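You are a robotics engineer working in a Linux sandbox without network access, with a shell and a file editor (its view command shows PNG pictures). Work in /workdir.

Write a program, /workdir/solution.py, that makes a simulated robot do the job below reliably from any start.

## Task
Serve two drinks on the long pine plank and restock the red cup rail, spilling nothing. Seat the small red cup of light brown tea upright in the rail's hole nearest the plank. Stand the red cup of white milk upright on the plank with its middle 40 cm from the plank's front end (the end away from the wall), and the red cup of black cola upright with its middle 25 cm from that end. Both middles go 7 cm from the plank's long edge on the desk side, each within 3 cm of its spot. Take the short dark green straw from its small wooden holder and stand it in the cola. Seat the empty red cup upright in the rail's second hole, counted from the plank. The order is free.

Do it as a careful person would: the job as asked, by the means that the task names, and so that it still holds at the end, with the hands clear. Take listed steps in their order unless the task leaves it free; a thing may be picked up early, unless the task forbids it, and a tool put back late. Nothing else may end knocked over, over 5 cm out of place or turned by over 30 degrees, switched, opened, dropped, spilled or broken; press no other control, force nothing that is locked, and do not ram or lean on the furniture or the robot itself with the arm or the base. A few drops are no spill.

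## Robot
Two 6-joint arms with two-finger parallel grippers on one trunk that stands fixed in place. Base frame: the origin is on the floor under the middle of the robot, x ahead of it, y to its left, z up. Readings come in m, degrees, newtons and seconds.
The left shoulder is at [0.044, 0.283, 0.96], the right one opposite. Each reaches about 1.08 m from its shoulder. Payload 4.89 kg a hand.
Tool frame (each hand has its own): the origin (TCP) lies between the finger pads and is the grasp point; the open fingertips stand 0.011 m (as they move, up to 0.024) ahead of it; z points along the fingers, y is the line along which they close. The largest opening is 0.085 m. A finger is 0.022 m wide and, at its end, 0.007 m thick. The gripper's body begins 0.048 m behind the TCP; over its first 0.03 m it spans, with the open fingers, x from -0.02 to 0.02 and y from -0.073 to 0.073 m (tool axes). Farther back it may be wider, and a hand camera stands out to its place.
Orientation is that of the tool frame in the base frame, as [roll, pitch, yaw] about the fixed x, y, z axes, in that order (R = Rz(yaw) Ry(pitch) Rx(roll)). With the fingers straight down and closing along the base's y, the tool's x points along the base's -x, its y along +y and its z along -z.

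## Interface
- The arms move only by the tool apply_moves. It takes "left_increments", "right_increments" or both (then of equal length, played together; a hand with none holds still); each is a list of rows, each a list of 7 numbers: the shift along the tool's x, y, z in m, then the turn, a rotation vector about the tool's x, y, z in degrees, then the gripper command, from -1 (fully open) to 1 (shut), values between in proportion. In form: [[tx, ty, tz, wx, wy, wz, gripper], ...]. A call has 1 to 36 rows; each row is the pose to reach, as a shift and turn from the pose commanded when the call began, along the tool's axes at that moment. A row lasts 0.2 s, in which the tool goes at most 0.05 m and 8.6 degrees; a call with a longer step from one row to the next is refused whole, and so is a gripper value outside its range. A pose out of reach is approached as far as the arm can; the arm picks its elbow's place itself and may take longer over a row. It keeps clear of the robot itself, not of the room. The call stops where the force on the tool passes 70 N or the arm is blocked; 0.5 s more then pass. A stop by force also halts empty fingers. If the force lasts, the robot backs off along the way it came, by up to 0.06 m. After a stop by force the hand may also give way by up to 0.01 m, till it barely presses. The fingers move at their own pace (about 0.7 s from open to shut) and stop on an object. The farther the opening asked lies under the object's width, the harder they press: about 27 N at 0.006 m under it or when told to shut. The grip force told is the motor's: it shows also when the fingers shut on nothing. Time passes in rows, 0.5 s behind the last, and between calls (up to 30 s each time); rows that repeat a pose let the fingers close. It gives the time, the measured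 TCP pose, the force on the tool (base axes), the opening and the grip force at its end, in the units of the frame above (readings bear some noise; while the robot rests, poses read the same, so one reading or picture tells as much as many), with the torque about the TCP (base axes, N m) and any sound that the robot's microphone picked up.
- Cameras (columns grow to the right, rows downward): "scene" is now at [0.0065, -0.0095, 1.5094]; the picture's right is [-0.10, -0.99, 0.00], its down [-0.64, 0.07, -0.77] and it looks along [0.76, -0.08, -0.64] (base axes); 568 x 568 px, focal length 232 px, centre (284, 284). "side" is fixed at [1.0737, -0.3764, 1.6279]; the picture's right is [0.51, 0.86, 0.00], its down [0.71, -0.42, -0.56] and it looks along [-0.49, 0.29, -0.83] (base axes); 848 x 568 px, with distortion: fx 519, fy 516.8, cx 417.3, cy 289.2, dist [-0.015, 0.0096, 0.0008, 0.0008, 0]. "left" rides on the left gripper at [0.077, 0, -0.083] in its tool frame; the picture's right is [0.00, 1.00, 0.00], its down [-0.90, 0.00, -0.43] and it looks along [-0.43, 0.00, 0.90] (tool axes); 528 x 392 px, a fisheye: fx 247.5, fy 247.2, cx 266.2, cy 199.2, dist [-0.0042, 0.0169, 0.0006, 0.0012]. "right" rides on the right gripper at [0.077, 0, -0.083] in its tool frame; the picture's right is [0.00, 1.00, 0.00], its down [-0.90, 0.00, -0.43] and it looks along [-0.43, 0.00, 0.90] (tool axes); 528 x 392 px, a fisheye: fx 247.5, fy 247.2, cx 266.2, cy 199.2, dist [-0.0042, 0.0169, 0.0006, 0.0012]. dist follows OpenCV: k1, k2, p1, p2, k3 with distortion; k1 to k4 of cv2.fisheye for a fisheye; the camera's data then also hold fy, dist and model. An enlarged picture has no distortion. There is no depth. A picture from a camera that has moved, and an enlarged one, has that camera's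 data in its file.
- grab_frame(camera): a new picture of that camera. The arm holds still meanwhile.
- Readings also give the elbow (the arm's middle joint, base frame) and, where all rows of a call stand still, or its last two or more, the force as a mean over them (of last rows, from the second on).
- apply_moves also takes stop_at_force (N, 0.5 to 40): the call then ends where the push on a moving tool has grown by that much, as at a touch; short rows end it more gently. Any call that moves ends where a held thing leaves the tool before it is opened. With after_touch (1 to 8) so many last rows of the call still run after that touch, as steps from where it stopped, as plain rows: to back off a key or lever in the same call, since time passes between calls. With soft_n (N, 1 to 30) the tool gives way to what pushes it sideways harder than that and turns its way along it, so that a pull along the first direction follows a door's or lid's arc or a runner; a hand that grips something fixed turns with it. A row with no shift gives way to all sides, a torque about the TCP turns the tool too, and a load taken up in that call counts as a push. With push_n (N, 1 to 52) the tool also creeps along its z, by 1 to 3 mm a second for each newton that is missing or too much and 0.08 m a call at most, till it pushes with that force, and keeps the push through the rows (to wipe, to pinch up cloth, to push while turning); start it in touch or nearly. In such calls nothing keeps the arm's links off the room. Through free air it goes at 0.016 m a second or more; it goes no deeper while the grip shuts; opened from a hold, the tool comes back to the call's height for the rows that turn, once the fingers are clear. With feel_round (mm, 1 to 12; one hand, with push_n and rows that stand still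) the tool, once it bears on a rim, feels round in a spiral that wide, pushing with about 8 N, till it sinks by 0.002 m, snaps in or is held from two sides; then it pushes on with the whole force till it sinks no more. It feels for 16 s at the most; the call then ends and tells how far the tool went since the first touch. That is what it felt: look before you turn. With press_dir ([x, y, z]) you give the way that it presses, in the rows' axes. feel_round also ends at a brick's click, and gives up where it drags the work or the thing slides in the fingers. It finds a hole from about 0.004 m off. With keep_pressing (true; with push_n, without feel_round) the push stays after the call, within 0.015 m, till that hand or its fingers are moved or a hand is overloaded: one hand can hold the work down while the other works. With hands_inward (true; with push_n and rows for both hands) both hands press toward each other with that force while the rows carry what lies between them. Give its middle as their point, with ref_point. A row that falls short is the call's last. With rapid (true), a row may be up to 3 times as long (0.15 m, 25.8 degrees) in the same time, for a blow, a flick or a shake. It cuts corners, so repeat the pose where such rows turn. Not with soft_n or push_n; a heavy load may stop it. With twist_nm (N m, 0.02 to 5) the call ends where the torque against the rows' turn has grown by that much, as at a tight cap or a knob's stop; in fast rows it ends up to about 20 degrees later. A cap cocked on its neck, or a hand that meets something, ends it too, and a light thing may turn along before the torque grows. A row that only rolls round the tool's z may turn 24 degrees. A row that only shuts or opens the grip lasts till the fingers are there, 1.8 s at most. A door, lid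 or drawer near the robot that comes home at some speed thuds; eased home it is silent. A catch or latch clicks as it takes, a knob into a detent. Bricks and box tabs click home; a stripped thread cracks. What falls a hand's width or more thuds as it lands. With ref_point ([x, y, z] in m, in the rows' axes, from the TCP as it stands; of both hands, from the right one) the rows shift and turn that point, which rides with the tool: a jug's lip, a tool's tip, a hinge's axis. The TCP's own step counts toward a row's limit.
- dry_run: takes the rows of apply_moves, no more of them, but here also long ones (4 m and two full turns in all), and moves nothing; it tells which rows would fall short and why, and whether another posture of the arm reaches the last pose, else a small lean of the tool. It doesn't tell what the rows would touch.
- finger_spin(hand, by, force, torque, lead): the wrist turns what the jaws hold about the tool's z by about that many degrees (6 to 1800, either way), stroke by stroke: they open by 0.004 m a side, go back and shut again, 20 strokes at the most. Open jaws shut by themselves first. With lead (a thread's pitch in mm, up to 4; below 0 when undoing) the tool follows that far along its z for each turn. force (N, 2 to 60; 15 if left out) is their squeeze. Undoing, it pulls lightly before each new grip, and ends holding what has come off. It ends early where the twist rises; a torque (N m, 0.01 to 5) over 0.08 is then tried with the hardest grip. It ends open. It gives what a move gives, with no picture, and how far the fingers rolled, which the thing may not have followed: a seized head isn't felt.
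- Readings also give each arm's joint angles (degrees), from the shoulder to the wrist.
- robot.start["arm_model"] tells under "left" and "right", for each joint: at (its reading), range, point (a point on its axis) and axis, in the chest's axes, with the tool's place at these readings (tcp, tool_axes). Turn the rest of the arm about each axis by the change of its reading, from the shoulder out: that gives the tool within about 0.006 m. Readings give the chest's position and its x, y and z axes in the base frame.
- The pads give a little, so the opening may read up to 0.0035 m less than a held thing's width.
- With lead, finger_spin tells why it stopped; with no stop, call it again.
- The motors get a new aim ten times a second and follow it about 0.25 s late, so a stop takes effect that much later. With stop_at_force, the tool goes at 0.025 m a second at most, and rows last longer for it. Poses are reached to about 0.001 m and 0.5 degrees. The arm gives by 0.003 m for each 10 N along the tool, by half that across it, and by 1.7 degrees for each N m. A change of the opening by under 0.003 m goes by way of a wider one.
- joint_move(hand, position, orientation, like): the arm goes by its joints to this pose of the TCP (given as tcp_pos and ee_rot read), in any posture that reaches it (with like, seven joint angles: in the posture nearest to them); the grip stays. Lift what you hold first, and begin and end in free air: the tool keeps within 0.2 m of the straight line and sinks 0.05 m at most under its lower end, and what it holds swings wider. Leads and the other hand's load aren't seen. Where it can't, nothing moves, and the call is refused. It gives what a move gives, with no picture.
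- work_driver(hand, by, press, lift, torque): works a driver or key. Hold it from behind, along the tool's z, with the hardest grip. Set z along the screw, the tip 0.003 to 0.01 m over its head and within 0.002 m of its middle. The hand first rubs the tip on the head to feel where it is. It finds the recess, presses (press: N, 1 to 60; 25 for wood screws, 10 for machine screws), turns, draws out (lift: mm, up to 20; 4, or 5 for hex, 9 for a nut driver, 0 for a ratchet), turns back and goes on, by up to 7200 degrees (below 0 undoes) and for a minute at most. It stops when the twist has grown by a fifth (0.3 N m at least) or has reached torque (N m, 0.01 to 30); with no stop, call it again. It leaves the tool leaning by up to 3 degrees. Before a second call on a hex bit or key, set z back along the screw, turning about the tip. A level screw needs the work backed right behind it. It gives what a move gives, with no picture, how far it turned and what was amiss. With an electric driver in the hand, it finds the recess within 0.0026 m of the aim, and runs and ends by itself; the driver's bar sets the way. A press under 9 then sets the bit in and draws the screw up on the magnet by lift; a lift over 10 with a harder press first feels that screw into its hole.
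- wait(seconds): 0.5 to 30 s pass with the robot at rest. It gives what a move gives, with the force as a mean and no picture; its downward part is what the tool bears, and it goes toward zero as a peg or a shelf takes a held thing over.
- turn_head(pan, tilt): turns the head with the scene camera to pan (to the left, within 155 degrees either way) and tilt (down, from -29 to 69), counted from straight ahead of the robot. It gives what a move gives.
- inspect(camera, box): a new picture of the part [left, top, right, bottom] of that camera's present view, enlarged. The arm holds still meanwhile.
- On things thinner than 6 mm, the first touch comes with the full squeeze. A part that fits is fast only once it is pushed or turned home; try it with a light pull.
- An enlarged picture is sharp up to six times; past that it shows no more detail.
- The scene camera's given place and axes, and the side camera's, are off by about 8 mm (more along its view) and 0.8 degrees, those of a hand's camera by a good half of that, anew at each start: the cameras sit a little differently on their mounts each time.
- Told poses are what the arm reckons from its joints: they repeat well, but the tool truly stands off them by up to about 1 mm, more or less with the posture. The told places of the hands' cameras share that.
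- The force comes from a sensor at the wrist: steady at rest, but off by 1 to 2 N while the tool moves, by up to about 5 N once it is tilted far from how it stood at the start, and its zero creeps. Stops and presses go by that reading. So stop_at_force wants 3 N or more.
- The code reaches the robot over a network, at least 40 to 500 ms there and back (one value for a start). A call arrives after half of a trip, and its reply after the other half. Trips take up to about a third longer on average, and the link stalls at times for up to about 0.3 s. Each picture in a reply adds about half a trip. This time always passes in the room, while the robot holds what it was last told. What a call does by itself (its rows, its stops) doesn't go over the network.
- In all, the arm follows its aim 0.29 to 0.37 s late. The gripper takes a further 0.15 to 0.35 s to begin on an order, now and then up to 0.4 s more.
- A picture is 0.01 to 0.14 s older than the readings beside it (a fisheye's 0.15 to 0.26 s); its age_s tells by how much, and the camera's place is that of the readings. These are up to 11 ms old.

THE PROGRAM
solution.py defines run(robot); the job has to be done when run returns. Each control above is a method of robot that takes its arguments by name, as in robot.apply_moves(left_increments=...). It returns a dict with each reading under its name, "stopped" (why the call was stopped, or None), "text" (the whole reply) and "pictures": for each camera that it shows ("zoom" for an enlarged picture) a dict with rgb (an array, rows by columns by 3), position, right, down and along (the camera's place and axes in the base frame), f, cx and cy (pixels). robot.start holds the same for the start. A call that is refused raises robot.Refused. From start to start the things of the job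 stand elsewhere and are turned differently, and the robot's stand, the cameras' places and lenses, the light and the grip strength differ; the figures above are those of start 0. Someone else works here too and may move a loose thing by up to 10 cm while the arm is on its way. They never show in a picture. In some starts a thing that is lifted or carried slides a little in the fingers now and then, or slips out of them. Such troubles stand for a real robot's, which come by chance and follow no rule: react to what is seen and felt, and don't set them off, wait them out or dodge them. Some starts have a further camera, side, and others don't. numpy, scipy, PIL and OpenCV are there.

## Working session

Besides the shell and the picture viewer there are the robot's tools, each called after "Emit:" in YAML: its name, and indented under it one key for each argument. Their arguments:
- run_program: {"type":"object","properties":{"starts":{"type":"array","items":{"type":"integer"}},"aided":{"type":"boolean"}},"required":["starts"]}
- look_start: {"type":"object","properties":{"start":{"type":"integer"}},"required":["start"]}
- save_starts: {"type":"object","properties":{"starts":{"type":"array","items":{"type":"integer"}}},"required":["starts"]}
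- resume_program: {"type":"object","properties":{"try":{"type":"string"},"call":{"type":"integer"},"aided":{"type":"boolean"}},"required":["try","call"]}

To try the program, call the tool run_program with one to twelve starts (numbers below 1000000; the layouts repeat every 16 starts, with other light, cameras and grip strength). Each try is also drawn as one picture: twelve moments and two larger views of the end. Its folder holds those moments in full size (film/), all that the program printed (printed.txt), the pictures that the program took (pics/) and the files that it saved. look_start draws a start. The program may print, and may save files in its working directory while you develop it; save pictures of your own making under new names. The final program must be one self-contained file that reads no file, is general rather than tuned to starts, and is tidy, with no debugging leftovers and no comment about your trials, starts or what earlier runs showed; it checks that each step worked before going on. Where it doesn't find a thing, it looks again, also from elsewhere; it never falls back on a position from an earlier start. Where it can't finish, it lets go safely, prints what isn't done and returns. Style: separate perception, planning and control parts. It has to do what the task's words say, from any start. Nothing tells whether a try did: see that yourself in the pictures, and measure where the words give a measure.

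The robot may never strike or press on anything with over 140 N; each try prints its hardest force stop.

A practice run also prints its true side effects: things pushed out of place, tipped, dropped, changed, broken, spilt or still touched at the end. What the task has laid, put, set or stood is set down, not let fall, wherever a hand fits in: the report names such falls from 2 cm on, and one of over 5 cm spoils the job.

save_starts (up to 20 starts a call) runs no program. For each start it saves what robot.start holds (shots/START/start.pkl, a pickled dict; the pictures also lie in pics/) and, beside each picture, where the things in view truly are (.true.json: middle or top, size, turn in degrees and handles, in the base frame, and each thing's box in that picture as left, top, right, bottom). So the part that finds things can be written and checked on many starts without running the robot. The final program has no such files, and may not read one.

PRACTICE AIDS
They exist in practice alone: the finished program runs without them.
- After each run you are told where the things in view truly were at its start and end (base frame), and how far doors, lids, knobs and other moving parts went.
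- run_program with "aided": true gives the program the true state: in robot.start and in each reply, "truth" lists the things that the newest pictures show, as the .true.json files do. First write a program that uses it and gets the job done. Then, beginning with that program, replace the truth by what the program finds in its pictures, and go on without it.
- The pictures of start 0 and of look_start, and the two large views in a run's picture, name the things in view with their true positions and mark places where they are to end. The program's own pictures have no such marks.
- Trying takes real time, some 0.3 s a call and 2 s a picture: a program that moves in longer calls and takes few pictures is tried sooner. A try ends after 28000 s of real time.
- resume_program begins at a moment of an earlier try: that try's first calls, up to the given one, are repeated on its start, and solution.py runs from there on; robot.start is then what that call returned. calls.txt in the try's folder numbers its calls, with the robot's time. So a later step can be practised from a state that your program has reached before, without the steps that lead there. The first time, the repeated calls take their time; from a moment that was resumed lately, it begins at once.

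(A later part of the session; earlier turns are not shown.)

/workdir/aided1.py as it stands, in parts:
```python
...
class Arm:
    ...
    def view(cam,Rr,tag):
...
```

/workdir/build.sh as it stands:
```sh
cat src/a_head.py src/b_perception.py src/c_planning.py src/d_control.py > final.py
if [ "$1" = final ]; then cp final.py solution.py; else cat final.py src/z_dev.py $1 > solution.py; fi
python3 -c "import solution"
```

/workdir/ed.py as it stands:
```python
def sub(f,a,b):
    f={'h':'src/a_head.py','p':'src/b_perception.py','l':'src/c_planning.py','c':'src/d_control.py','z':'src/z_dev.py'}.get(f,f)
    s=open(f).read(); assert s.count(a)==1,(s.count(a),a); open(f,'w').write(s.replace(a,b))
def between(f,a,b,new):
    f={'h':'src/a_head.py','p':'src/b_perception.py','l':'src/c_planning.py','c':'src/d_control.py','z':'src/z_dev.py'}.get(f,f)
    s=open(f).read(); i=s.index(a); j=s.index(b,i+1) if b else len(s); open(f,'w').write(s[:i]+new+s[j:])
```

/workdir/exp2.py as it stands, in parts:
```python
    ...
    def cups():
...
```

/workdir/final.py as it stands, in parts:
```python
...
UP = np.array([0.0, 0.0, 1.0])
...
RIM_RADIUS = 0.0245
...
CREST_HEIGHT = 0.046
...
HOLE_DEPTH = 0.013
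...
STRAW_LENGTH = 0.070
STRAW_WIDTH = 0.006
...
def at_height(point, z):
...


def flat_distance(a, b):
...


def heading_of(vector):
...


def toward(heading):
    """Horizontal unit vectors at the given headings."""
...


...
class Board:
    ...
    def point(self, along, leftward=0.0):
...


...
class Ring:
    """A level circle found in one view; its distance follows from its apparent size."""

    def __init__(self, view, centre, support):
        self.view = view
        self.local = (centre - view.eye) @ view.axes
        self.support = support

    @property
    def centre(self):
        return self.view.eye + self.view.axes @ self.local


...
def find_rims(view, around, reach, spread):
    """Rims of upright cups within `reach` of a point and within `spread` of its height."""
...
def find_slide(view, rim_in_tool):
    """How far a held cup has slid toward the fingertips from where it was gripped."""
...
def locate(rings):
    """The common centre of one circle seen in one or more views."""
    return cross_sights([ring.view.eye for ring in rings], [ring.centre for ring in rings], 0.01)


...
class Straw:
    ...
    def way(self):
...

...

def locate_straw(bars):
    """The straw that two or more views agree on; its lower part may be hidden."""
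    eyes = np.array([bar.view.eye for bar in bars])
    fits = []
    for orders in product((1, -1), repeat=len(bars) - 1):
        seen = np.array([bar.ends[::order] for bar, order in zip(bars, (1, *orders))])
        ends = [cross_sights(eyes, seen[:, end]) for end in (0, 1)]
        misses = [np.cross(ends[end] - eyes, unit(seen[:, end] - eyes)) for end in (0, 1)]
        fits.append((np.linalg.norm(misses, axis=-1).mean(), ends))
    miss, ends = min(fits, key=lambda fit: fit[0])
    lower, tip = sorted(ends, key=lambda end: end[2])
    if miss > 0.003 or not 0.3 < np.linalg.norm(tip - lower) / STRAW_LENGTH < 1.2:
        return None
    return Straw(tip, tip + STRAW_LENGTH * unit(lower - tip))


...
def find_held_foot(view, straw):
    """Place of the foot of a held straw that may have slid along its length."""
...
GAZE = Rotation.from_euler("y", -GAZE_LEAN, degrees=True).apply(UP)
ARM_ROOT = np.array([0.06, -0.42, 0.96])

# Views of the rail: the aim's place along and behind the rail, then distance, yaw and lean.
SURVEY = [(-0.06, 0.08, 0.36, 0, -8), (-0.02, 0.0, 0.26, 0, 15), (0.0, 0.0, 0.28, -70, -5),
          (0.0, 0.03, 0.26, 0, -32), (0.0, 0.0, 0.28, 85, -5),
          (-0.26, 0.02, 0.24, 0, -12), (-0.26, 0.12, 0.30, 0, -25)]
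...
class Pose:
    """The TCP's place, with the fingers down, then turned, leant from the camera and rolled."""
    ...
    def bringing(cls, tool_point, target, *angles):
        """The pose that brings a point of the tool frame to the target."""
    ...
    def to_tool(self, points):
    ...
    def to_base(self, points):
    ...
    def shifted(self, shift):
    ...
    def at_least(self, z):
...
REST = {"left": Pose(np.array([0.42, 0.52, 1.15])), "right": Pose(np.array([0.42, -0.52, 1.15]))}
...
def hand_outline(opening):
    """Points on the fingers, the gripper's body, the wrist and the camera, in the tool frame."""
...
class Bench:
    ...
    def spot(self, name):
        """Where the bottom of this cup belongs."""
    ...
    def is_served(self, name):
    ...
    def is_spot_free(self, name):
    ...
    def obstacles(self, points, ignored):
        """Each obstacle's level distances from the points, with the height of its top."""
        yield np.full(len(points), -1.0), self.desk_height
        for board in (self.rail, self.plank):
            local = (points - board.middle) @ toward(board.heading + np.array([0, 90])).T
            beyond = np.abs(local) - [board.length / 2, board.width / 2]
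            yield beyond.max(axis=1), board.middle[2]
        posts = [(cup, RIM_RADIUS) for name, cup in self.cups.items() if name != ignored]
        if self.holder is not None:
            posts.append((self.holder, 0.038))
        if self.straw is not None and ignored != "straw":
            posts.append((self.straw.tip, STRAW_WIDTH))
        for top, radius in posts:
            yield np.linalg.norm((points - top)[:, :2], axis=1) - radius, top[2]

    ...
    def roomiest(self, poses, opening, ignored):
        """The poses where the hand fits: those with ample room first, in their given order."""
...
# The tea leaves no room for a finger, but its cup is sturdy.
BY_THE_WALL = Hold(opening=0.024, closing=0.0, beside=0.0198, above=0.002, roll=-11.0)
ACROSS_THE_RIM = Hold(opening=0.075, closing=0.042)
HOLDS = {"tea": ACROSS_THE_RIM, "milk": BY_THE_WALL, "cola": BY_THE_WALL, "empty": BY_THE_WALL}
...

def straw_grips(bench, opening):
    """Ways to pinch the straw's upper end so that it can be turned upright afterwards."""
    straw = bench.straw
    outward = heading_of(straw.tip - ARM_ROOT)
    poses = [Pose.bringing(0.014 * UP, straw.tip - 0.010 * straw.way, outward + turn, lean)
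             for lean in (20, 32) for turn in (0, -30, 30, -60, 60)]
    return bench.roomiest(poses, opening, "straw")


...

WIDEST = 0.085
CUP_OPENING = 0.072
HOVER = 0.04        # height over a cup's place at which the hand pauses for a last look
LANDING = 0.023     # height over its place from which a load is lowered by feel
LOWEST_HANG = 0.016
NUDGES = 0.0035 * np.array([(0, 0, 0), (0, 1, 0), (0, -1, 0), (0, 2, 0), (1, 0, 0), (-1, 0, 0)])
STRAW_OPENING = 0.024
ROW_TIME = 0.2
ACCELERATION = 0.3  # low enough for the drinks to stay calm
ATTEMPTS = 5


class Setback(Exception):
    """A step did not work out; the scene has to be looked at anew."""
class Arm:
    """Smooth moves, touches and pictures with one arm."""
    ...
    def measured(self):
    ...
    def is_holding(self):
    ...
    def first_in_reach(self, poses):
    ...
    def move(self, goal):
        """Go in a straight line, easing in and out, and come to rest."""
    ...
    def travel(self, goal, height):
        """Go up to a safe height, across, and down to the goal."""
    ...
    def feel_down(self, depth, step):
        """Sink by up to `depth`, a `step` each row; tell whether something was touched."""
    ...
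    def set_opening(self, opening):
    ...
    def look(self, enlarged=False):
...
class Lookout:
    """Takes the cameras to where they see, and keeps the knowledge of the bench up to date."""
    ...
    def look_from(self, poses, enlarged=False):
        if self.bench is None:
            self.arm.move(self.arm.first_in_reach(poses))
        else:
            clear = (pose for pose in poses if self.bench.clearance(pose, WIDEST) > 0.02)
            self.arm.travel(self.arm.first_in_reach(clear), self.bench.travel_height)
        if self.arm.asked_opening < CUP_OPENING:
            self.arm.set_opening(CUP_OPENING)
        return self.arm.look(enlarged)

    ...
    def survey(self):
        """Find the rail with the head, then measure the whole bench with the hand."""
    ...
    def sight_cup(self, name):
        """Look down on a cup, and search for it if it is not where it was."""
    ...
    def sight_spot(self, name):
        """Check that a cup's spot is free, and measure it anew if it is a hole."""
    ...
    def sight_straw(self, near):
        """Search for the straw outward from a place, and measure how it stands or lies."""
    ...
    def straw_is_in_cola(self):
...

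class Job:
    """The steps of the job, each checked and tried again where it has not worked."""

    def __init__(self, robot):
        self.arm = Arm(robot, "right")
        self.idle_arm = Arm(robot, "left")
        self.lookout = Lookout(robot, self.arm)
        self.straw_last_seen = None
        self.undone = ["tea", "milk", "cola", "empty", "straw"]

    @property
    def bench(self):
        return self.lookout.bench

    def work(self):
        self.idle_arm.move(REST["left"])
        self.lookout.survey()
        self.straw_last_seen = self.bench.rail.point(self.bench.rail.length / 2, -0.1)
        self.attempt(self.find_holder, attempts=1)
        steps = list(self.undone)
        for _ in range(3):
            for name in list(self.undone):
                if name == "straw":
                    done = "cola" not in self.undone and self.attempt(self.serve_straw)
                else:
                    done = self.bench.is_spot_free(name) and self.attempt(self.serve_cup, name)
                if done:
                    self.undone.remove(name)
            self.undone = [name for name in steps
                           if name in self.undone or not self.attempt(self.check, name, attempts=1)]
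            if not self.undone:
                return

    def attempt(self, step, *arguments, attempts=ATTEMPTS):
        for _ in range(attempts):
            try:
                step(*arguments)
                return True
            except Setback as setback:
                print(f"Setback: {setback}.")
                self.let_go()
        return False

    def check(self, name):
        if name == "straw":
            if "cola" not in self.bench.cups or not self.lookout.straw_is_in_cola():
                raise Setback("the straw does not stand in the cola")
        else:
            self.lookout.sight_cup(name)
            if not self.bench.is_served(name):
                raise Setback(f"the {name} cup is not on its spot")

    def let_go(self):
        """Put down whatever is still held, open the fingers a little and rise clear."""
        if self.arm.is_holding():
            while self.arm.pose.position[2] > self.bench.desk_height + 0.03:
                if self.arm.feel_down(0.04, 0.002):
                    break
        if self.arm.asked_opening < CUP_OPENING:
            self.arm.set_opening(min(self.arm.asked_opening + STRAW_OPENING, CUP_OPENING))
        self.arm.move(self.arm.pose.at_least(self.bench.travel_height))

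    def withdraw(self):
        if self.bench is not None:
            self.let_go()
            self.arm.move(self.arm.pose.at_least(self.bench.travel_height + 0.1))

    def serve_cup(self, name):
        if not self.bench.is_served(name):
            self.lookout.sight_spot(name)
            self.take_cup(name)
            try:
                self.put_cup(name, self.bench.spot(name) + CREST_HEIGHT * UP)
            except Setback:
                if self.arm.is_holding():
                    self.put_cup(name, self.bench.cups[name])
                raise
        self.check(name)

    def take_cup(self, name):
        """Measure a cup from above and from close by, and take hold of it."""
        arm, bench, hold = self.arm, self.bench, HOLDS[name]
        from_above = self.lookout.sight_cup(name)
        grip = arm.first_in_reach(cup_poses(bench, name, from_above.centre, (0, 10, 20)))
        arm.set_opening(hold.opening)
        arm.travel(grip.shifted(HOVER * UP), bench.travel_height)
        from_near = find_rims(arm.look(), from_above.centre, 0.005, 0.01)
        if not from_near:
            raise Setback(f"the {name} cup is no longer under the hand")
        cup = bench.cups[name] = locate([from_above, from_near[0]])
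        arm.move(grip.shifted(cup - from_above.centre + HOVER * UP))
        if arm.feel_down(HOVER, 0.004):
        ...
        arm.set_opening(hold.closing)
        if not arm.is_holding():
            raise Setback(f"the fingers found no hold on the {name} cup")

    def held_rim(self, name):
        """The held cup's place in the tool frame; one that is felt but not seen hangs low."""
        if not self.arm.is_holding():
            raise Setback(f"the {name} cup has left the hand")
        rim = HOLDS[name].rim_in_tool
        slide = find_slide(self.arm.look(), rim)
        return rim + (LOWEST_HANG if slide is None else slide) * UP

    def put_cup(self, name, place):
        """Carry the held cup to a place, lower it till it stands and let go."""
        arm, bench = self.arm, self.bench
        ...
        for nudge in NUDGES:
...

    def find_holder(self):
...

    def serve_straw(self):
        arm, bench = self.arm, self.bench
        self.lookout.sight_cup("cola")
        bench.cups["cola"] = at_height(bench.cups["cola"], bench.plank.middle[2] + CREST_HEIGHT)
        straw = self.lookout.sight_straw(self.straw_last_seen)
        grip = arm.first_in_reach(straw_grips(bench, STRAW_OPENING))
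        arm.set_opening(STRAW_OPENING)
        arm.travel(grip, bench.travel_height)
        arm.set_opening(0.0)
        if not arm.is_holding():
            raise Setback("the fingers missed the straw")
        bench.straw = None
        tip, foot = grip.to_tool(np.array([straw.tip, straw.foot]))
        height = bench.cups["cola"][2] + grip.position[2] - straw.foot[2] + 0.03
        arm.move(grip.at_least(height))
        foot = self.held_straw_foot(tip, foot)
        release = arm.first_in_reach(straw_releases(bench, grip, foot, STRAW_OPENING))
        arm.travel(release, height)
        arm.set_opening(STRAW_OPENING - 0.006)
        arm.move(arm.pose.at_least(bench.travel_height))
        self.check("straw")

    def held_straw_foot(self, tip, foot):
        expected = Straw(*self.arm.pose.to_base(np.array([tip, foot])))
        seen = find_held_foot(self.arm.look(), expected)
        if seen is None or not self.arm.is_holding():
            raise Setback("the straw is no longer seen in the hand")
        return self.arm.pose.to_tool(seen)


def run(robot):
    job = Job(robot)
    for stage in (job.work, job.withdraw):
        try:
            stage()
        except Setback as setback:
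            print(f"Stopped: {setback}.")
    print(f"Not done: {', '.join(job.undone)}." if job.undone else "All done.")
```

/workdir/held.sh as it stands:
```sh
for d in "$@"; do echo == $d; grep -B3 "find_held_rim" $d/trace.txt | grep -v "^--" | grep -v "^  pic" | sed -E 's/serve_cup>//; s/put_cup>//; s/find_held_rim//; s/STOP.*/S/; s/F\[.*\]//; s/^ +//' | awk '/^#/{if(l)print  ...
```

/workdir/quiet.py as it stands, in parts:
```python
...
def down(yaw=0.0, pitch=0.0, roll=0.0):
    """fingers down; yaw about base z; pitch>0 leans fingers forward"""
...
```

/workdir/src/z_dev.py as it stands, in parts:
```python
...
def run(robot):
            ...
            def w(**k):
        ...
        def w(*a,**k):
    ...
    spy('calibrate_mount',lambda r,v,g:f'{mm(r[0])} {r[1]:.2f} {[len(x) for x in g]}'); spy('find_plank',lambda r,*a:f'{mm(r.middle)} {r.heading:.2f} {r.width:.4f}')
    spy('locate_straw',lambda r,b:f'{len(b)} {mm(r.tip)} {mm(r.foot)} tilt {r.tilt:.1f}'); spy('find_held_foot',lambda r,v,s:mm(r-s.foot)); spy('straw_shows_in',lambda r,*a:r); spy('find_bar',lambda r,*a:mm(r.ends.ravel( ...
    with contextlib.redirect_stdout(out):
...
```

```bash
cd /workdir && cat > e6.py <<'EOF'
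from ed import *
sub('l','beside=0.0198, above=0.002, roll=-11.0','beside=0.020, above=0.003, roll=-11.0')
sub('p','[ring.centre for ring in rings], 0.01)','[ring.centre for ring in rings], 0.002)')
between('p','''
    @property
    def tilt(self):''','''

def locate_straw''','')
sub('z',"tilt {r.tilt:.1f}","tilt {np.degrees(np.arccos(r.way[2])):.1f}")
sub('l','if self.straw is not None and ignored != "straw":','if self.straw is not None and ignored not in ("straw", "cola"):')
between('l','def straw_grips',None,'''def raised_over(pose, z):
    """The pose, lifted as far as it takes to keep the pinching hand above a height."""
    lowest = pose.to_base(hand_outline(STRAW_WIDTH))[:, 2].min()
    return pose.shifted(max(z - lowest, 0) * UP)


def straw_grips(bench):
    """Ways to pinch an end of the straw so that it can be turned upright afterwards."""
    straws = [bench.straw]
    if bench.straw.way[2] < 0.3:
        straws.append(Straw(bench.straw.foot, bench.straw.tip))
    outward = heading_of(bench.straw.tip - ARM_ROOT)
    poses = []
    for slant, straw in product((20, 32, 45), straws):
        along = [(heading_of(straw.way) + turn + 150) % 360 - 150 for turn in (0, 180)]
        for yaw in [*(outward + np.array([0, -30, 30, -60, 60])), *along]:
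            ahead, aside = toward(np.array([yaw, yaw + 90])) @ straw.way
            lean = slant - np.degrees(np.arctan2(ahead, straw.way[2]))
            if abs(aside) < 0.1 and -50 < lean < 40:
                pose = Pose.bringing(0.014 * UP, straw.tip - 0.005 * straw.way, yaw, lean)
                poses.append(raised_over(pose, straw.foot[2] + 0.002))
    return bench.roomiest(poses, STRAW_OPENING, "straw")


def upright_lean(held):
    """The lean at which a straw, given in the tool frame, hangs straight down."""
    return float(np.degrees(np.arctan2(-held.way[0], -held.way[2])))


def straw_releases(bench, held, yaw):
    """Poses that stand the held straw in the cola and keep the fingers out of the cup."""
    rim = bench.cups["cola"]
    floor = rim + (0.005 - CREST_HEIGHT) * UP
    poses = [raised_over(Pose.bringing(held.foot, floor, other, upright_lean(held)), rim[2] + 0.002)
             for other in sorted(range(-135, 181, 15), key=lambda other: abs(other - yaw))]
    return bench.roomiest(poses, STRAW_OPENING, "cola")


''')
sub('l','''ARM_ROOT = np.array([0.06, -0.42, 0.96])
''','''ARM_ROOT = np.array([0.06, -0.42, 0.96])
WIDEST = 0.085
VIEW_OPENING = 0.075
STRAW_OPENING = 0.024
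''')
between('c','WIDEST = 0.085','HOVER =','')
sub('c','STRAW_OPENING = 0.024\n','')
sub('c','ATTEMPTS = 5\n','STEPS = ("tea", "milk", "cola", "empty", "straw")\nROUNDS = 7\n')
sub('c','''        if self.arm.asked_opening < CUP_OPENING:
            self.arm.set_opening(CUP_OPENING)
        return''','''        if self.arm.asked_opening < VIEW_OPENING:
            self.arm.set_opening(VIEW_OPENING)
        return''')
between('c','class Job:','    def take_cup','''class Job:
    """The steps of the job, each checked and tried again where it has not worked."""

    def __init__(self, robot):
        self.arm = Arm(robot, "right")
        self.idle_arm = Arm(robot, "left")
        self.lookout = Lookout(robot, self.arm)
        self.straw_last_seen = None
        self.undone = list(STEPS)

    @property
    def bench(self):
        return self.lookout.bench

    def work(self):
        self.idle_arm.move(REST["left"])
        self.lookout.survey()
        self.straw_last_seen = self.bench.rail.point(self.bench.rail.length / 2, -0.1)
        self.attempt(self.find_holder)
        for _ in range(ROUNDS):
            for name in list(self.undone):
                if self.is_due(name) and self.attempt(self.serve, name):
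                    self.undone.remove(name)
            if not self.undone:
                self.undone = [name for name in STEPS if not self.attempt(self.check, name)]
            if not self.undone:
                return

    def is_due(self, name):
        return "cola" not in self.undone if name == "straw" else self.bench.is_spot_free(name)

    def attempt(self, step, *arguments):
        try:
            step(*arguments)
        except Setback as setback:
            print(f"Setback: {setback}.")
            self.let_go()
            return False
        return True

    def serve(self, name):
        if name == "straw":
            self.serve_straw()
        elif not self.bench.is_served(name):
            self.serve_cup(name)
        self.check(name)

    def check(self, name):
        if name == "straw":
            if "cola" not in self.bench.cups or not self.lookout.straw_is_in_cola():
                raise Setback("the straw does not stand in the cola")
        else:
            self.lookout.sight_cup(name)
            if not self.bench.is_served(name):
                raise Setback(f"the {name} cup is not on its spot")

    def let_go(self):
        """Put down whatever is still held, and rise clear."""
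        arm = self.arm
        if arm.is_holding():
            while arm.pose.position[2] > self.bench.desk_height + 0.03:
                if arm.feel_down(0.04, 0.002):
                    break
            arm.set_opening(arm.asked_opening + STRAW_OPENING)
        arm.move(arm.pose.at_least(self.bench.travel_height))

    def withdraw(self):
        if self.bench is not None:
            self.let_go()
            self.arm.move(self.arm.pose.at_least(self.bench.travel_height + 0.1))

    def serve_cup(self, name):
        self.lookout.sight_spot(name)
        self.take_cup(name)
        try:
            self.put_cup(name, self.bench.spot(name) + CREST_HEIGHT * UP)
        except Setback:
            if self.arm.is_holding():
                self.put_cup(name, self.bench.cups[name])
            raise

''')
sub('c','''        if not arm.is_holding():
            raise Setback(f"the fingers found''','''        if not arm.is_holding():
            arm.set_opening(hold.opening)
            raise Setback(f"the fingers found''')
between('c','    def held_rim','    def put_cup','''    def held_rim(self, name):
        """The held cup's place in the tool frame; one that is felt but not seen hangs low."""
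        rim = HOLDS[name].rim_in_tool
        slide = find_slide(self.arm.look(), rim)
        if slide is None and not self.arm.is_holding():
            raise Setback(f"the {name} cup has left the hand")
        return rim + (LOWEST_HANG if slide is None else slide) * UP

''')
between('c','    def serve_straw','def run(','''    def serve_straw(self):
        arm, bench = self.arm, self.bench
        rim = self.lookout.sight_cup("cola")
        bench.cups["cola"] = rim.view.slide(rim.centre, bench.plank.middle[2] + CREST_HEIGHT)
        straw = self.lookout.sight_straw(self.straw_last_seen)
        if flat_distance(straw.foot, bench.cups["cola"]) < RIM_RADIUS and straw.way[2] > 0.7:
            return
        held = self.take_straw(straw)
        grip = arm.pose
        try:
            self.put_straw(held)
        except Setback:
            if arm.is_holding():
                arm.travel(grip.shifted(HOVER * UP), arm.pose.position[2])
            raise
        finally:
            self.straw_last_seen = at_height(arm.pose.position, bench.rail.middle[2])

    def take_straw(self, straw):
        """Pinch the straw near one end; give its place in the tool frame."""
        arm = self.arm
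        grip = arm.first_in_reach(straw_grips(self.bench))
        arm.set_opening(STRAW_OPENING)
        arm.travel(grip.shifted(LANDING * UP), self.bench.travel_height)
        arm.feel_down(LANDING + 0.008, 0.002)
        arm.set_opening(0.0)
        if not arm.is_holding():
            arm.set_opening(STRAW_OPENING)
            raise Setback("the fingers missed the straw")
        self.bench.straw = None
        ends = arm.measured().to_tool(np.array([straw.tip, straw.foot])) * [1, 0, 1]
        return Straw(*sorted(ends, key=np.linalg.norm))

    def held_straw(self, held):
        """The held straw's place in the tool frame, after it may have slid along its length."""
        pose = self.arm.measured()
        foot = find_held_foot(self.arm.look(), Straw(*map(pose.to_base, (held.tip, held.foot))))
        if foot is None or not self.arm.is_holding():
            raise Setback("the straw is not seen in the hand")
        return Straw(pose.to_tool(foot) + STRAW_LENGTH * held.way, pose.to_tool(foot))

    def put_straw(self, held):
        """Turn the held straw upright, lower it into the cola and let go."""
        arm, bench = self.arm, self.bench
        height = bench.cups["cola"][2] + np.linalg.norm(held.foot) + HOVER
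        arm.move(arm.pose.at_least(height))
        arm.move(replace(arm.pose, lean=upright_lean(held)))
        held = self.held_straw(held)
        release = arm.first_in_reach(straw_releases(bench, held, arm.pose.yaw))
        arm.move(release.at_least(height))
        if not find_rims(arm.look(), bench.cups["cola"], 0.008, 0.01):
            raise Setback("the cola is no longer under the straw")
        arm.move(release.shifted(LANDING * UP))
        arm.feel_down(LANDING, 0.002)
        bench.straw = Straw(*map(arm.pose.to_base, (held.tip, held.foot)))
        arm.set_opening(STRAW_OPENING)


''')
EOF
python3 e6.py && sh build.sh && sed -i 's/find_held_rim/find_slide/g' held.sh && cat > exp6.py <<'EOF'

def _run(robot):
    job=Job(robot); arm=job.arm
    job.idle_arm.move(REST['left']); job.lookout.survey(); bench=job.bench
    job.straw_last_seen = bench.rail.point(bench.rail.length / 2, -0.1); job.find_holder()
    home=dict(bench.cups)
    for n,z in (('milk',bench.rail.middle[2]-HOLE_DEPTH),('cola',bench.rail.middle[2]-HOLE_DEPTH),('empty',bench.desk_height)): home[n]=at_height(home[n],z+CREST_HEIGHT)
    for name in ('milk','empty','cola'):
        for k in range(7):
            try:
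                job.take_cup(name)
                job.put_cup(name,home[name] if k%2 else bench.spot(name)+CREST_HEIGHT*UP)
            except Setback as e:
                print(name,k,e); job.let_go()
                if 'under the hand' not in str(e): break
    for k in range(8):
        try:
            job.lookout.sight_cup('cola')
            s=job.lookout.sight_straw(job.straw_last_seen)
            held=job.take_straw(s)
            p=arm.pose.at_least(0.97); arm.move(p); job.held_straw(held); arm.move(p.shifted(np.array([-0.05,0.12*(1 if k else -1),0])))
            job.put_straw(held); job.straw_last_seen=bench.cups['cola']
        except Setback as e:
            print('straw',k,e); job.let_go()
            if 'nowhere' in str(e): break
EOF
sh build.sh exp6.py; cat > sl.py <<'EOF'
import sys,re,numpy as np
from final import *
for d in sys.argv[1:]:
    print('==',d); k=0; T=open(d+'/trace.txt').read().splitlines(); errs=[]; tilts=[]; n=0
    for i,l in enumerate(T):
        if 'take_cup>feel_down' in l or 'take_straw>feel' in l: k+=1; prev=None; n=0
        if 'put_cup>feel_down' in l:
            n+=1
            if n>1: print(k,'nudge',n-1)
        if l.startswith('#'): last=l
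        m=re.match(r'\s+true \((.*)\) tilt (\d+)',l)
        if m:
            v=np.array(list(map(float,m[1].split()))); w=float(re.search(r' w([\d.]+)',last)[1])
            straw='straw' in T[i-1]
            nom=np.array([7.5,0,34.5]) if straw else BY_THE_WALL.rim_in_tool*1000*(w<20)
            ref=prev if prev is not None else nom
            if np.linalg.norm(v-ref)>3.5 or (int(m[2])>4 and prev is None): print(k,last.split()[0],'straw'*straw,np.round(v-nom,1),'tilt',m[2],'w',w,T[i+1].strip())
            if not straw and 'NONE' not in T[i+1]: errs.append(float(T[i+1].split('(')[1][:-1])-(v-nom)[2]); tilts.append(int(m[2]))
            prev=v
    print('carries',k,'slide err',np.round(np.percentile(errs,[0,50,100]),1),'tilts',np.bincount(tilts))
EOF
```

```text
(no output)
```

Emit:
run_program:
  starts: [1,5,103,107,110]
  aided: true

```text
start 1: the program ran to its end; ended at 1328 s after 820 calls; force stops 0; side effects: none; picture: runs/020_start1/film.png
truly, at the start (base frame, m): blue-marked cup middle [0.649, -0.148, 0.832], turned 139.0 degrees; fourth cup rail hole top [0.567, -0.065, 0.775], turned -90.0 degrees; cup middle [0.569, 0.028, 0.799], turned 10.0 degrees; serving plank top [0.8, -0.18, 0.808], turned -90.0 degrees; cup middle [0.563, 0.116, 0.799], turned -40.0 degrees; short stirring straw middle [0.671, 0.225, 0.791], turned -50.0 degrees; cup middle [0.754, 0.077, 0.774], turned -37.0 degrees; third cup rail hole top [0.569, 0.028, 0.775], turned -90.0 degrees; straw holder middle [0.668, 0.229, 0.764], turned -50.0 degrees; barrel connector middle [0.892, 0.298, 0.755], turned -115.0 degrees; usb connector middle [0.888, 0.253, 0.755], turned -74.0 degrees
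truly, at the end (base frame, m): blue-marked cup middle [0.649, -0.148, 0.832], turned 139.0 degrees; fourth cup rail hole top [0.567, -0.065, 0.775], turned -90.0 degrees; cup middle [0.901, -0.181, 0.832], turned 14.0 degrees; serving plank top [0.8, -0.18, 0.808], turned -90.0 degrees; cup middle [0.731, -0.183, 0.832], turned -39.0 degrees; short stirring straw middle [0.738, -0.181, 0.843], turned -52.0 degrees; cup middle [0.805, 0.134, 0.774], turned -33.0 degrees; third cup rail hole top [0.569, 0.028, 0.775], turned -90.0 degrees; tripod head knob middle [1.073, -0.332, 0.803], turned to 0.0 degrees (shut 0.0, open 270.0); spoon rest middle [1.142, -0.171, 0.834], turned -107.0 degrees; tripod head middle [1.085, -0.374, 0.815], turned -94.0 degrees; measuring spoon middle [1.144, -0.119, 0.859], turned 86.0 degrees; tripod head plate middle [1.096, -0.395, 0.833], turned to 0.0 degrees (shut 0.0, open 180.0); straw holder middle [0.668, 0.229, 0.764], turned -50.0 degrees
truly, parts that move: tripod head knob turns from 0 (shut) to 270 (open) degrees: 0 at the start, 0 to 0 on the way, 0 at the end; tripod head plate turns from 0 (shut) to 180 (open) degrees: 0 at the start, 0 to 0 on the way, 0 at the end
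empty 6 the empty cup is no longer under the hand

start 5: the program ran to its end; ended at 1286 s after 685 calls; force stops 0; side effects: none; picture: runs/020_start5/film.png
truly, at the start (base frame, m): blue-marked cup middle [0.603, -0.192, 0.832], turned 4.0 degrees; fourth cup rail hole top [0.517, -0.115, 0.775], turned -90.0 degrees; cup middle [0.519, -0.022, 0.799], turned 10.0 degrees; serving plank top [0.75, -0.23, 0.808], turned -90.0 degrees; cup middle [0.513, 0.066, 0.799], turned -40.0 degrees; short stirring straw middle [0.621, 0.175, 0.791], turned -50.0 degrees; cup middle [0.73, 0.02, 0.774], turned -90.0 degrees; third cup rail hole top [0.519, -0.022, 0.775], turned -90.0 degrees; straw holder middle [0.618, 0.179, 0.764], turned -50.0 degrees; usb connector middle [0.838, 0.203, 0.755], turned -74.0 degrees; barrel connector middle [0.842, 0.248, 0.755], turned -115.0 degrees
truly, at the end (base frame, m): blue-marked cup middle [0.603, -0.192, 0.832], turned 4.0 degrees; fourth cup rail hole top [0.517, -0.115, 0.775], turned -90.0 degrees; cup middle [0.851, -0.23, 0.832], turned 19.0 degrees; serving plank top [0.75, -0.23, 0.808], turned -90.0 degrees; cup middle [0.701, -0.23, 0.832], turned -36.0 degrees; short stirring straw middle [0.62, 0.139, 0.753], turned 130.0 degrees; cup middle [0.679, 0.031, 0.774], turned -80.0 degrees; third cup rail hole top [0.519, -0.022, 0.775], turned -90.0 degrees; measuring spoon middle [1.094, -0.169, 0.859], turned 86.0 degrees; spoon rest middle [1.092, -0.221, 0.834], turned -107.0 degrees; tripod head knob middle [1.023, -0.382, 0.803], turned to 0.0 degrees (shut 0.0, open 270.0); tripod head middle [1.035, -0.424, 0.815], turned -94.0 degrees; tripod head plate middle [1.046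, -0.445, 0.833], turned to 0.0 degrees (shut 0.0, open 180.0)
truly, parts that move: tripod head knob turns from 0 (shut) to 270 (open) degrees: 0 at the start, 0 to 0 on the way, 0 at the end; tripod head plate turns from 0 (shut) to 180 (open) degrees: 0 at the start, 0 to 0 on the way, 0 at the end; number pad enter key slides from 0 (shut) to 3 (open) mm: -0 at the start, -0 to -0 on the way, -0 at the end; number pad full stop key slides from 0 (shut) to 3 (open) mm: -0 at the start, -0 to -0 on the way, -0 at the end
#336 644s _run>put_cup>move (710.0 21.4 872.1) w0.0 f22.3 F[0.2, 0.0, 0.0] STOP stopped in row 13 (right hand): the held thing left the tool; the comm
empty 5 a move was stopped: stopped in row 13 (right hand): the held thing left the tool; the commanded pose is now the measured one
#527 1021s _run>move (567.6 52.4 969.6) w0.0 f20.4 F[1.7, 1.0, -0.3]  EXTRA [('heard', 'thud')]
straw 0 the straw is not seen in the hand
#530 1023s _run>sight_cup>identify>move (567.5 52.4 969.6) w0.0 f20.3 F[1.4, 0.4, 0.0] STOP stopped in row 1 (right hand): the held thing left the too
straw 1 the straw is nowhere in view

start 103: the program ran to its end; ended at 1188 s after 716 calls; force stops 0; side effects: none; picture: runs/020_start103/film.png
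truly, at the start (base frame, m): blue-marked cup middle [0.653, -0.19, 0.832], turned -112.0 degrees; fourth cup rail hole top [0.567, -0.115, 0.775], turned -90.0 degrees; cup middle [0.569, -0.022, 0.799], turned 10.0 degrees; serving plank top [0.8, -0.23, 0.808], turned -90.0 degrees; cup middle [0.563, 0.066, 0.799], turned -40.0 degrees; short stirring straw middle [0.671, 0.175, 0.791], turned -50.0 degrees; cup middle [0.731, 0.019, 0.774], turned -23.0 degrees; third cup rail hole top [0.569, -0.022, 0.775], turned -90.0 degrees; straw holder middle [0.668, 0.179, 0.764], turned -50.0 degrees
truly, at the end (base frame, m): blue-marked cup middle [0.653, -0.19, 0.832], turned -112.0 degrees; fourth cup rail hole top [0.567, -0.115, 0.775], turned -90.0 degrees; cup middle [0.9, -0.23, 0.832], turned 15.0 degrees; serving plank top [0.8, -0.23, 0.808], turned -90.0 degrees; cup middle [0.732, -0.245, 0.832], turned -31.0 degrees; short stirring straw middle [0.738, -0.24, 0.843], turned -55.0 degrees; cup middle [0.655, 0.017, 0.77], turned -65.0 degrees; third cup rail hole top [0.569, -0.022, 0.775], turned -90.0 degrees; spoon rest middle [1.142, -0.221, 0.834], turned -107.0 degrees; measuring spoon middle [1.144, -0.169, 0.859], turned 86.0 degrees; straw holder middle [0.668, 0.179, 0.764], turned -50.0 degrees
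truly, parts that move: tripod head knob turns from 0 (shut) to 270 (open) degrees: 0 at the start, 0 to 0 on the way, 0 at the end; tripod head plate turns from 0 (shut) to 180 (open) degrees: 0 at the start, 0 to 0 on the way, 0 at the end; binder cover turns from 0 (shut) to 175 (open) degrees: -0 at the start, -0 to -0 on the way, -0 at the end
#277 457s _run>put_cup>move (710.3 19.7 872.6) w0.0 f23.9 F[-0.4, 0.1, -0.2] STOP stopped in row 9 (right hand): the held thing left the tool; the com
empty 2 a move was stopped: stopped in row 9 (right hand): the held thing left the tool; the commanded pose is now the measured one

start 107: the program ran to its end; ended at 1446 s after 809 calls; force stops 0; side effects: none; picture: runs/020_start107/film.png
truly, at the start (base frame, m): blue-marked cup middle [0.552, -0.151, 0.832], turned 0.0 degrees; fourth cup rail hole top [0.467, -0.065, 0.775], turned -90.0 degrees; cup middle [0.469, 0.028, 0.799], turned 10.0 degrees; serving plank top [0.7, -0.18, 0.808], turned -90.0 degrees; cup middle [0.463, 0.116, 0.799], turned -40.0 degrees; short stirring straw middle [0.571, 0.225, 0.791], turned -50.0 degrees; cup middle [0.626, 0.055, 0.774], turned 26.0 degrees; third cup rail hole top [0.469, 0.028, 0.775], turned -90.0 degrees; straw holder middle [0.568, 0.229, 0.764], turned -50.0 degrees; usb connector middle [0.788, 0.253, 0.755], turned -74.0 degrees; barrel connector middle [0.792, 0.298, 0.755], turned -115.0 degrees
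truly, at the end (base frame, m): blue-marked cup middle [0.552, -0.151, 0.832], turned 0.0 degrees; fourth cup rail hole top [0.467, -0.065, 0.775], turned -90.0 degrees; cup middle [0.802, -0.181, 0.832], turned 19.0 degrees; serving plank top [0.7, -0.18, 0.808], turned -90.0 degrees; cup middle [0.631, -0.181, 0.832], turned -40.0 degrees; short stirring straw middle [0.639, -0.179, 0.843], turned -57.0 degrees; cup middle [0.469, 0.028, 0.799], turned 41.0 degrees; third cup rail hole top [0.469, 0.028, 0.775], turned -90.0 degrees; tripod head knob middle [0.973, -0.332, 0.803], turned to 0.0 degrees (shut 0.0, open 270.0); spoon rest middle [1.042, -0.171, 0.834], turned -107.0 degrees; tripod head middle [0.985, -0.374, 0.815], turned -94.0 degrees; measuring spoon middle [1.044, -0.119, 0.859], turned 86.0 degrees; tripod head plate middle [0.996, -0.395, 0.833], turned to 0.0 degrees (shut 0.0, open 180.0); straw holder middle [0.568, 0.229, 0.764], turned -50.0 degrees
truly, parts that move: tripod head knob turns from 0 (shut) to 270 (open) degrees: 0 at the start, 0 to 0 on the way, 0 at the end; tripod head plate turns from 0 (shut) to 180 (open) degrees: 0 at the start, 0 to 0 on the way, 0 at the end
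empty 4 the empty cup is no longer under the hand

start 110: the program ran to its end; ended at 1205 s after 711 calls; force stops 0; side effects: none; picture: runs/020_start110/film.png
truly, at the start (base frame, m): blue-marked cup middle [0.581, -0.221, 0.832], turned -115.0 degrees; fourth cup rail hole top [0.517, -0.065, 0.775], turned -90.0 degrees; cup middle [0.519, 0.028, 0.799], turned 10.0 degrees; serving plank top [0.75, -0.18, 0.808], turned -90.0 degrees; cup middle [0.513, 0.116, 0.799], turned -40.0 degrees; short stirring straw middle [0.621, 0.225, 0.791], turned -50.0 degrees; cup middle [0.716, 0.062, 0.774], turned -23.0 degrees; third cup rail hole top [0.519, 0.028, 0.775], turned -90.0 degrees; straw holder middle [0.618, 0.229, 0.764], turned -50.0 degrees; usb connector middle [0.838, 0.253, 0.755], turned -74.0 degrees; barrel connector middle [0.842, 0.298, 0.755], turned -115.0 degrees
truly, at the end (base frame, m): blue-marked cup middle [0.581, -0.221, 0.832], turned -115.0 degrees; fourth cup rail hole top [0.517, -0.065, 0.775], turned -90.0 degrees; cup middle [0.851, -0.18, 0.832], turned 15.0 degrees; serving plank top [0.75, -0.18, 0.808], turned -90.0 degrees; cup middle [0.699, -0.18, 0.832], turned -37.0 degrees; short stirring straw middle [0.685, -0.055, 0.753], turned 104.0 degrees; cup middle [0.52, 0.027, 0.799], turned -14.0 degrees; third cup rail hole top [0.519, 0.028, 0.775], turned -90.0 degrees; straw holder middle [0.618, 0.229, 0.764], turned -50.0 degrees
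truly, parts that move: tripod head knob turns from 0 (shut) to 270 (open) degrees: 0 at the start, 0 to 0 on the way, 0 at the end; tripod head plate turns from 0 (shut) to 180 (open) degrees: 0 at the start, 0 to 0 on the way, 0 at the end
empty 2 the empty cup is no longer under the hand
#599 1048s _run>put_straw>move (677.0 -53.8 973.3) w0.0 f17.5 F[0.0, -1.2, 0.1]  EXTRA [('heard', 'thud')]
straw 1 the straw is not seen in the hand
#602 1049s _run>sight_cup>identify>move (677.0 -53.8 973.3) w0.0 f17.9 F[0.2, -1.2, 0.0] STOP stopped in row 1 (right hand): the held thing left the t
straw 2 no clear pose is in reach
straw 3 the fingers missed the straw
straw 4 no clear pose is in reach
straw 5 no clear pose is in reach
straw 6 no clear pose is in reach
straw 7 no clear pose is in reach
```

```bash
cd /workdir && python3 sl.py runs/020_*
```

```text
== runs/020_start1
12 #332  [-1.1 -0.9 -5.2] tilt 2 w 8.3 find_slide (-6.0)
15 #410  [-0.4 -0.  -6.5] tilt 1 w 8.0 find_slide (-7.0)
19 #499  [-0.5 -0.5 -5.3] tilt 1 w 8.0 find_slide (-5.0)
20 #521  [-0.  -0.5 -4.4] tilt 1 w 8.0 find_slide (-5.5)
22 #592 straw [ 1.8  0.1 -6.4] tilt 49 w 6.1 find_held_foot (-2.2 -0.0 -3.3)
23 #629 straw [ 3.2  0.1 -6.6] tilt 48 w 6.1 find_held_foot (-2.0 -1.2 -3.3)
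24 #666 straw [ 3.9 -0.  -4.8] tilt 46 w 6.1 find_held_foot (-4.0 -1.1 -6.2)
25 #702 straw [ 1.2  0.6 -7.1] tilt 50 w 6.1 find_held_foot (-1.7 -0.2 -2.5)
26 #737 straw [ 2.7  0.1 -6.4] tilt 49 w 6.1 find_held_foot (-2.2 -0.4 -3.3)
27 #773 straw [ 4.6  0.7 -5. ] tilt 45 w 6.1 find_held_foot (-3.2 -0.8 -5.0)
28 #809 straw [ 3.8 -0.  -7.3] tilt 48 w 6.1 find_held_foot (-3.6 -0.4 -5.4)
carries 28 slide err [-2.3 -0.6  1.4] tilts [ 0 29 11]
== runs/020_start103
2 #94  [-0.3 -0.1 -5.4] tilt 1 w 8.1 find_slide (-6.5)
6 #188  [-0.  -0.6 -5.4] tilt 1 w 8.1 find_slide (-7.5)
11 #294  [-0.8  1.2  6.4] tilt 5 w 8.5 find_slide (7.0)
12 #316  [ 0.1  0.1 -5.1] tilt 1 w 8.1 find_slide (-6.0)
16 #404  [ 0.3 -0.1 -3.9] tilt 1 w 8.5 find_slide (-4.5)
19 #495 straw [ 4.1 -0.3 -4.4] tilt 46 w 5.9 find_held_foot (-2.9 -2.5 -5.9)
20 #530 straw [ 2.5  0.4 -6.2] tilt 50 w 5.9 find_held_foot (-2.2 -2.8 -5.4)
21 #565 straw [ 2.7 -0.1 -6.6] tilt 50 w 5.9 find_held_foot (-2.2 -2.1 -4.6)
22 #600 straw [ 5.  -0.2 -4.9] tilt 46 w 5.9 find_held_foot (-3.3 -3.8 -7.5)
23 #635 straw [ 8.2  0.2 -6.9] tilt 41 w 5.9 find_held_foot (2.6 2.5 5.4)
24 #670 straw [ 5.4  0.  -6.9] tilt 50 w 5.9 find_held_foot (-3.0 -5.8 -10.1)
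25 #705 straw [ 3.2 -0.2 -7. ] tilt 51 w 5.9 find_held_foot (-1.4 -4.4 -7.1)
carries 25 slide err [-2.7 -1.5  0.6] tilts [ 0 17 11  2  1  1]
== runs/020_start107
2 #91  [ 1.2 -0.  -3.9] tilt 1 w 8.0 find_slide (-3.0)
12 #334  [  0.6  -0.9 -11.4] tilt 0 w 8.0 find_slide (-14.0)
15 #403  [0.8 0.7 4.8] tilt 4 w 9.0 find_slide (7.5)
15 nudge 1
16 #429  [ 0.4 -0.2 -4.2] tilt 2 w 8.3 find_slide (-7.5)
18 #473  [ 1.   0.2 -4.4] tilt 2 w 8.3 find_slide (-5.5)
19 #495  [ 0.8  1.5 10.3] tilt 5 w 9.0 find_slide (12.0)
22 #586 straw [ 4.8 -0.4 -4.9] tilt 46 w 6.1 find_held_foot (-4.9 -0.5 -7.5)
23 #621 straw [ 4.  -1.  -4.6] tilt 46 w 6.1 find_held_foot (-3.4 -0.9 -5.5)
24 #656 straw [ 3.3 -0.2 -4.2] tilt 46 w 6.1 find_held_foot (-3.7 -1.0 -5.9)
25 #692 straw [ 5.  -1.1 -5.3] tilt 45 w 6.1 find_held_foot (-4.0 -2.1 -6.7)
26 #728 straw [ 2.6 -0.4 -7.4] tilt 50 w 6.1 find_held_foot (-2.7 -0.6 -4.2)
27 #763 straw [ 4.5 -1.  -3.9] tilt 46 w 6.1 find_held_foot (-4.7 -1.3 -7.5)
28 #798 straw [ 2.8 -1.4 -5.6] tilt 49 w 6.1 find_held_foot (-4.3 -0.9 -6.7)
carries 28 slide err [-3.6 -1.8  2.7] tilts [ 4 17 15  0  5  1]
== runs/020_start110
1 #72  [-0.1 -0.7 -4.4] tilt 1 w 8.4 find_slide (-6.5)
2 #92  [ 0.3  0.1 -5.5] tilt 0 w 8.1 find_slide (-6.0)
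19 #503  [ 0.2 -0.3 -4.2] tilt 1 w 8.1 find_slide (-4.0)
22 #595 straw [ 2.6 -0.6 -6.1] tilt 50 w 5.9 find_held_foot (-2.5 0.0 -3.8)
22 #599 straw [ 60.7  -2.1 175.1] tilt 90 w 0.0 find_held_foot NONE
carries 23 slide err [-2.9 -0.7  1.5] tilts [18 22]
== runs/020_start5
4 #137  [ 0.7 -0.4 -6.8] tilt 1 w 8.4 find_slide (-6.5)
17 #419  [-0.  -0.8 -5.4] tilt 1 w 8.4 find_slide (-7.5)
19 #463  [1.7 1.3 6.3] tilt 5 w 8.8 find_slide (7.0)
19 nudge 1
21 #527 straw [-23.4  -2.  202. ] tilt 90 w 0.0 find_held_foot NONE
carries 21 slide err [-3.2 -1.5  1.9] tilts [ 2 16 16  2  0  4]
```

```bash
cd /workdir && sed -n '/^straw 1 /,/^straw 4/p' runs/020_start110/trace.txt | grep -v "move (" | cut -c1-190 | head -40; echo; sed -n '/^straw 0 /,$p' runs/020_start5/trace.txt | grep -E "find_bar|locate|pic" | paste - - | cut -c1-150 | head -14
```

```text
straw 1 the straw is not seen in the hand
#605 1054s _run>sight_cup>set_opening (741.5 -139.3 1060.2) w75.3 f0.1 F[-1.2, -0.6, 0.4]  
  pic114 _run>sight_cup
  pic115 _run>sight_cup>identify
    contents_of cola(698.1 -179.6 856.7)
  pic116 _run>sight_straw
    find_bar (657.2 -102.7 856.8 620.1 -112.2 856.8)
  pic117 _run>sight_straw>measure_straw
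    find_bar (675.5 -110.3 856.8 636.8 -120.3 856.8)
  pic118 _run>sight_straw>measure_straw
    find_bar (646.6 -59.1 856.8 606.7 -69.3 856.8)
  pic119 _run>sight_straw>measure_straw
    find_bar (650.6 -90.9 856.8 610.7 -101.1 856.8)
    locate_straw 3 (715.6 -46.9 755.4) (647.7 -64.0 753.6) tilt 88.6
  dry _run>take_straw>first_in_reach>can_reach right hand would fall short: row 5 (row 5: joint 3 at its end (1 is at the shoulder); short by 0.014
straw 2 no clear pose is in reach
  pic120 _run>sight_cup>identify
    contents_of cola(698.1 -179.7 856.9)
  pic121 _run>sight_straw
    find_bar (667.8 -99.7 856.8 620.3 -112.1 856.8)
  pic122 _run>sight_straw>measure_straw
    find_bar (677.4 -109.6 856.8 638.6 -119.7 856.8)
  pic123 _run>sight_straw>measure_straw
    find_bar (648.9 -58.4 856.8 609.1 -68.6 856.8)
  pic124 _run>sight_straw>measure_straw
    find_bar (652.4 -90.0 856.8 612.6 -100.2 856.8)
    locate_straw 3 (715.2 -46.9 755.7) (647.3 -64.1 754.1) tilt 88.7
  dry _run>take_straw>first_in_reach>can_reach right hand would fall short: row 5 (row 5: joint 3 at its end (1 is at the shoulder); short by 0.015
#640 1098s _run>take_straw>set_opening (639.4 -108.4 974.9) w24.4 f0.0 F[-0.3, -1.0, -0.1]  
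#643 1110s _run>take_straw>feel_down (642.4 -65.9 802.3) w24.4 f0.0 F[1.1, -2.3, 0.7] STOP stopped in row 4 (right hand): the force on the tool changed by as muc 
#644 1112s _run>take_straw>set_opening (642.4 -65.9 802.4) w0.0 f16.2 F[1.6, -2.3, 0.8]  
#645 1114s _run>take_straw>set_opening (642.3 -65.8 802.4) w24.1 f0.0 F[0.6, -2.4, 0.9]  
straw 3 the fingers missed the straw
#649 1125s _run>sight_cup>identify>set_opening (697.8 -121.8 979.5) w74.8 f0.2 F[-0.4, -0.8, -0.1]  
  pic125 _run>sight_cup>identify
    contents_of cola(698.3 -179.6 856.8)
  pic126 _run>sight_straw
    find_bar (659.4 -102.0 856.8 621.6 -111.8 856.8)
  pic127 _run>sight_straw>measure_straw
    find_bar (676.9 -109.7 856.8 637.6 -119.9 856.8)

  pic102 _run>sight_cup	  pic103 _run>sight_cup>identify
  pic104 _run>sight_straw	    find_bar (633.6 152.3 779.8 587.0 114.2 779.8)
  pic105 _run>sight_straw>measure_straw	    find_bar (640.2 144.9 779.8 596.7 107.9 779.8)
  pic106 _run>sight_straw>measure_straw	    find_bar (608.7 141.1 779.8 583.9 121.1 779.8)
  pic107 _run>sight_straw>measure_straw	    find_bar (632.1 148.9 779.8 587.0 111.6 779.8)
    locate_straw NONE	  pic108 _run>sight_straw
    find_bar (615.7 142.2 786.4 583.4 116.2 786.4)	  pic109 _run>sight_straw>measure_straw
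    find_bar (637.9 140.6 786.4 595.6 104.8 786.4)	  pic110 _run>sight_straw>measure_straw
    find_bar (604.1 140.6 786.4 579.9 120.9 786.4)	  pic111 _run>sight_straw>measure_straw
    find_bar (627.1 145.3 786.4 583.8 109.3 786.4)	    locate_straw NONE
  pic112 _run>sight_straw	    find_bar (627.0 134.0 786.4 580.3 95.5 786.4)
  pic113 _run>sight_straw>measure_straw	    find_bar (638.2 138.0 786.4 596.0 102.2 786.4)
  pic114 _run>sight_straw>measure_straw	    find_bar (605.4 139.0 786.4 580.3 118.6 786.4)
  pic115 _run>sight_straw>measure_straw	    find_bar (627.6 143.0 786.4 584.0 106.9 786.4)
```

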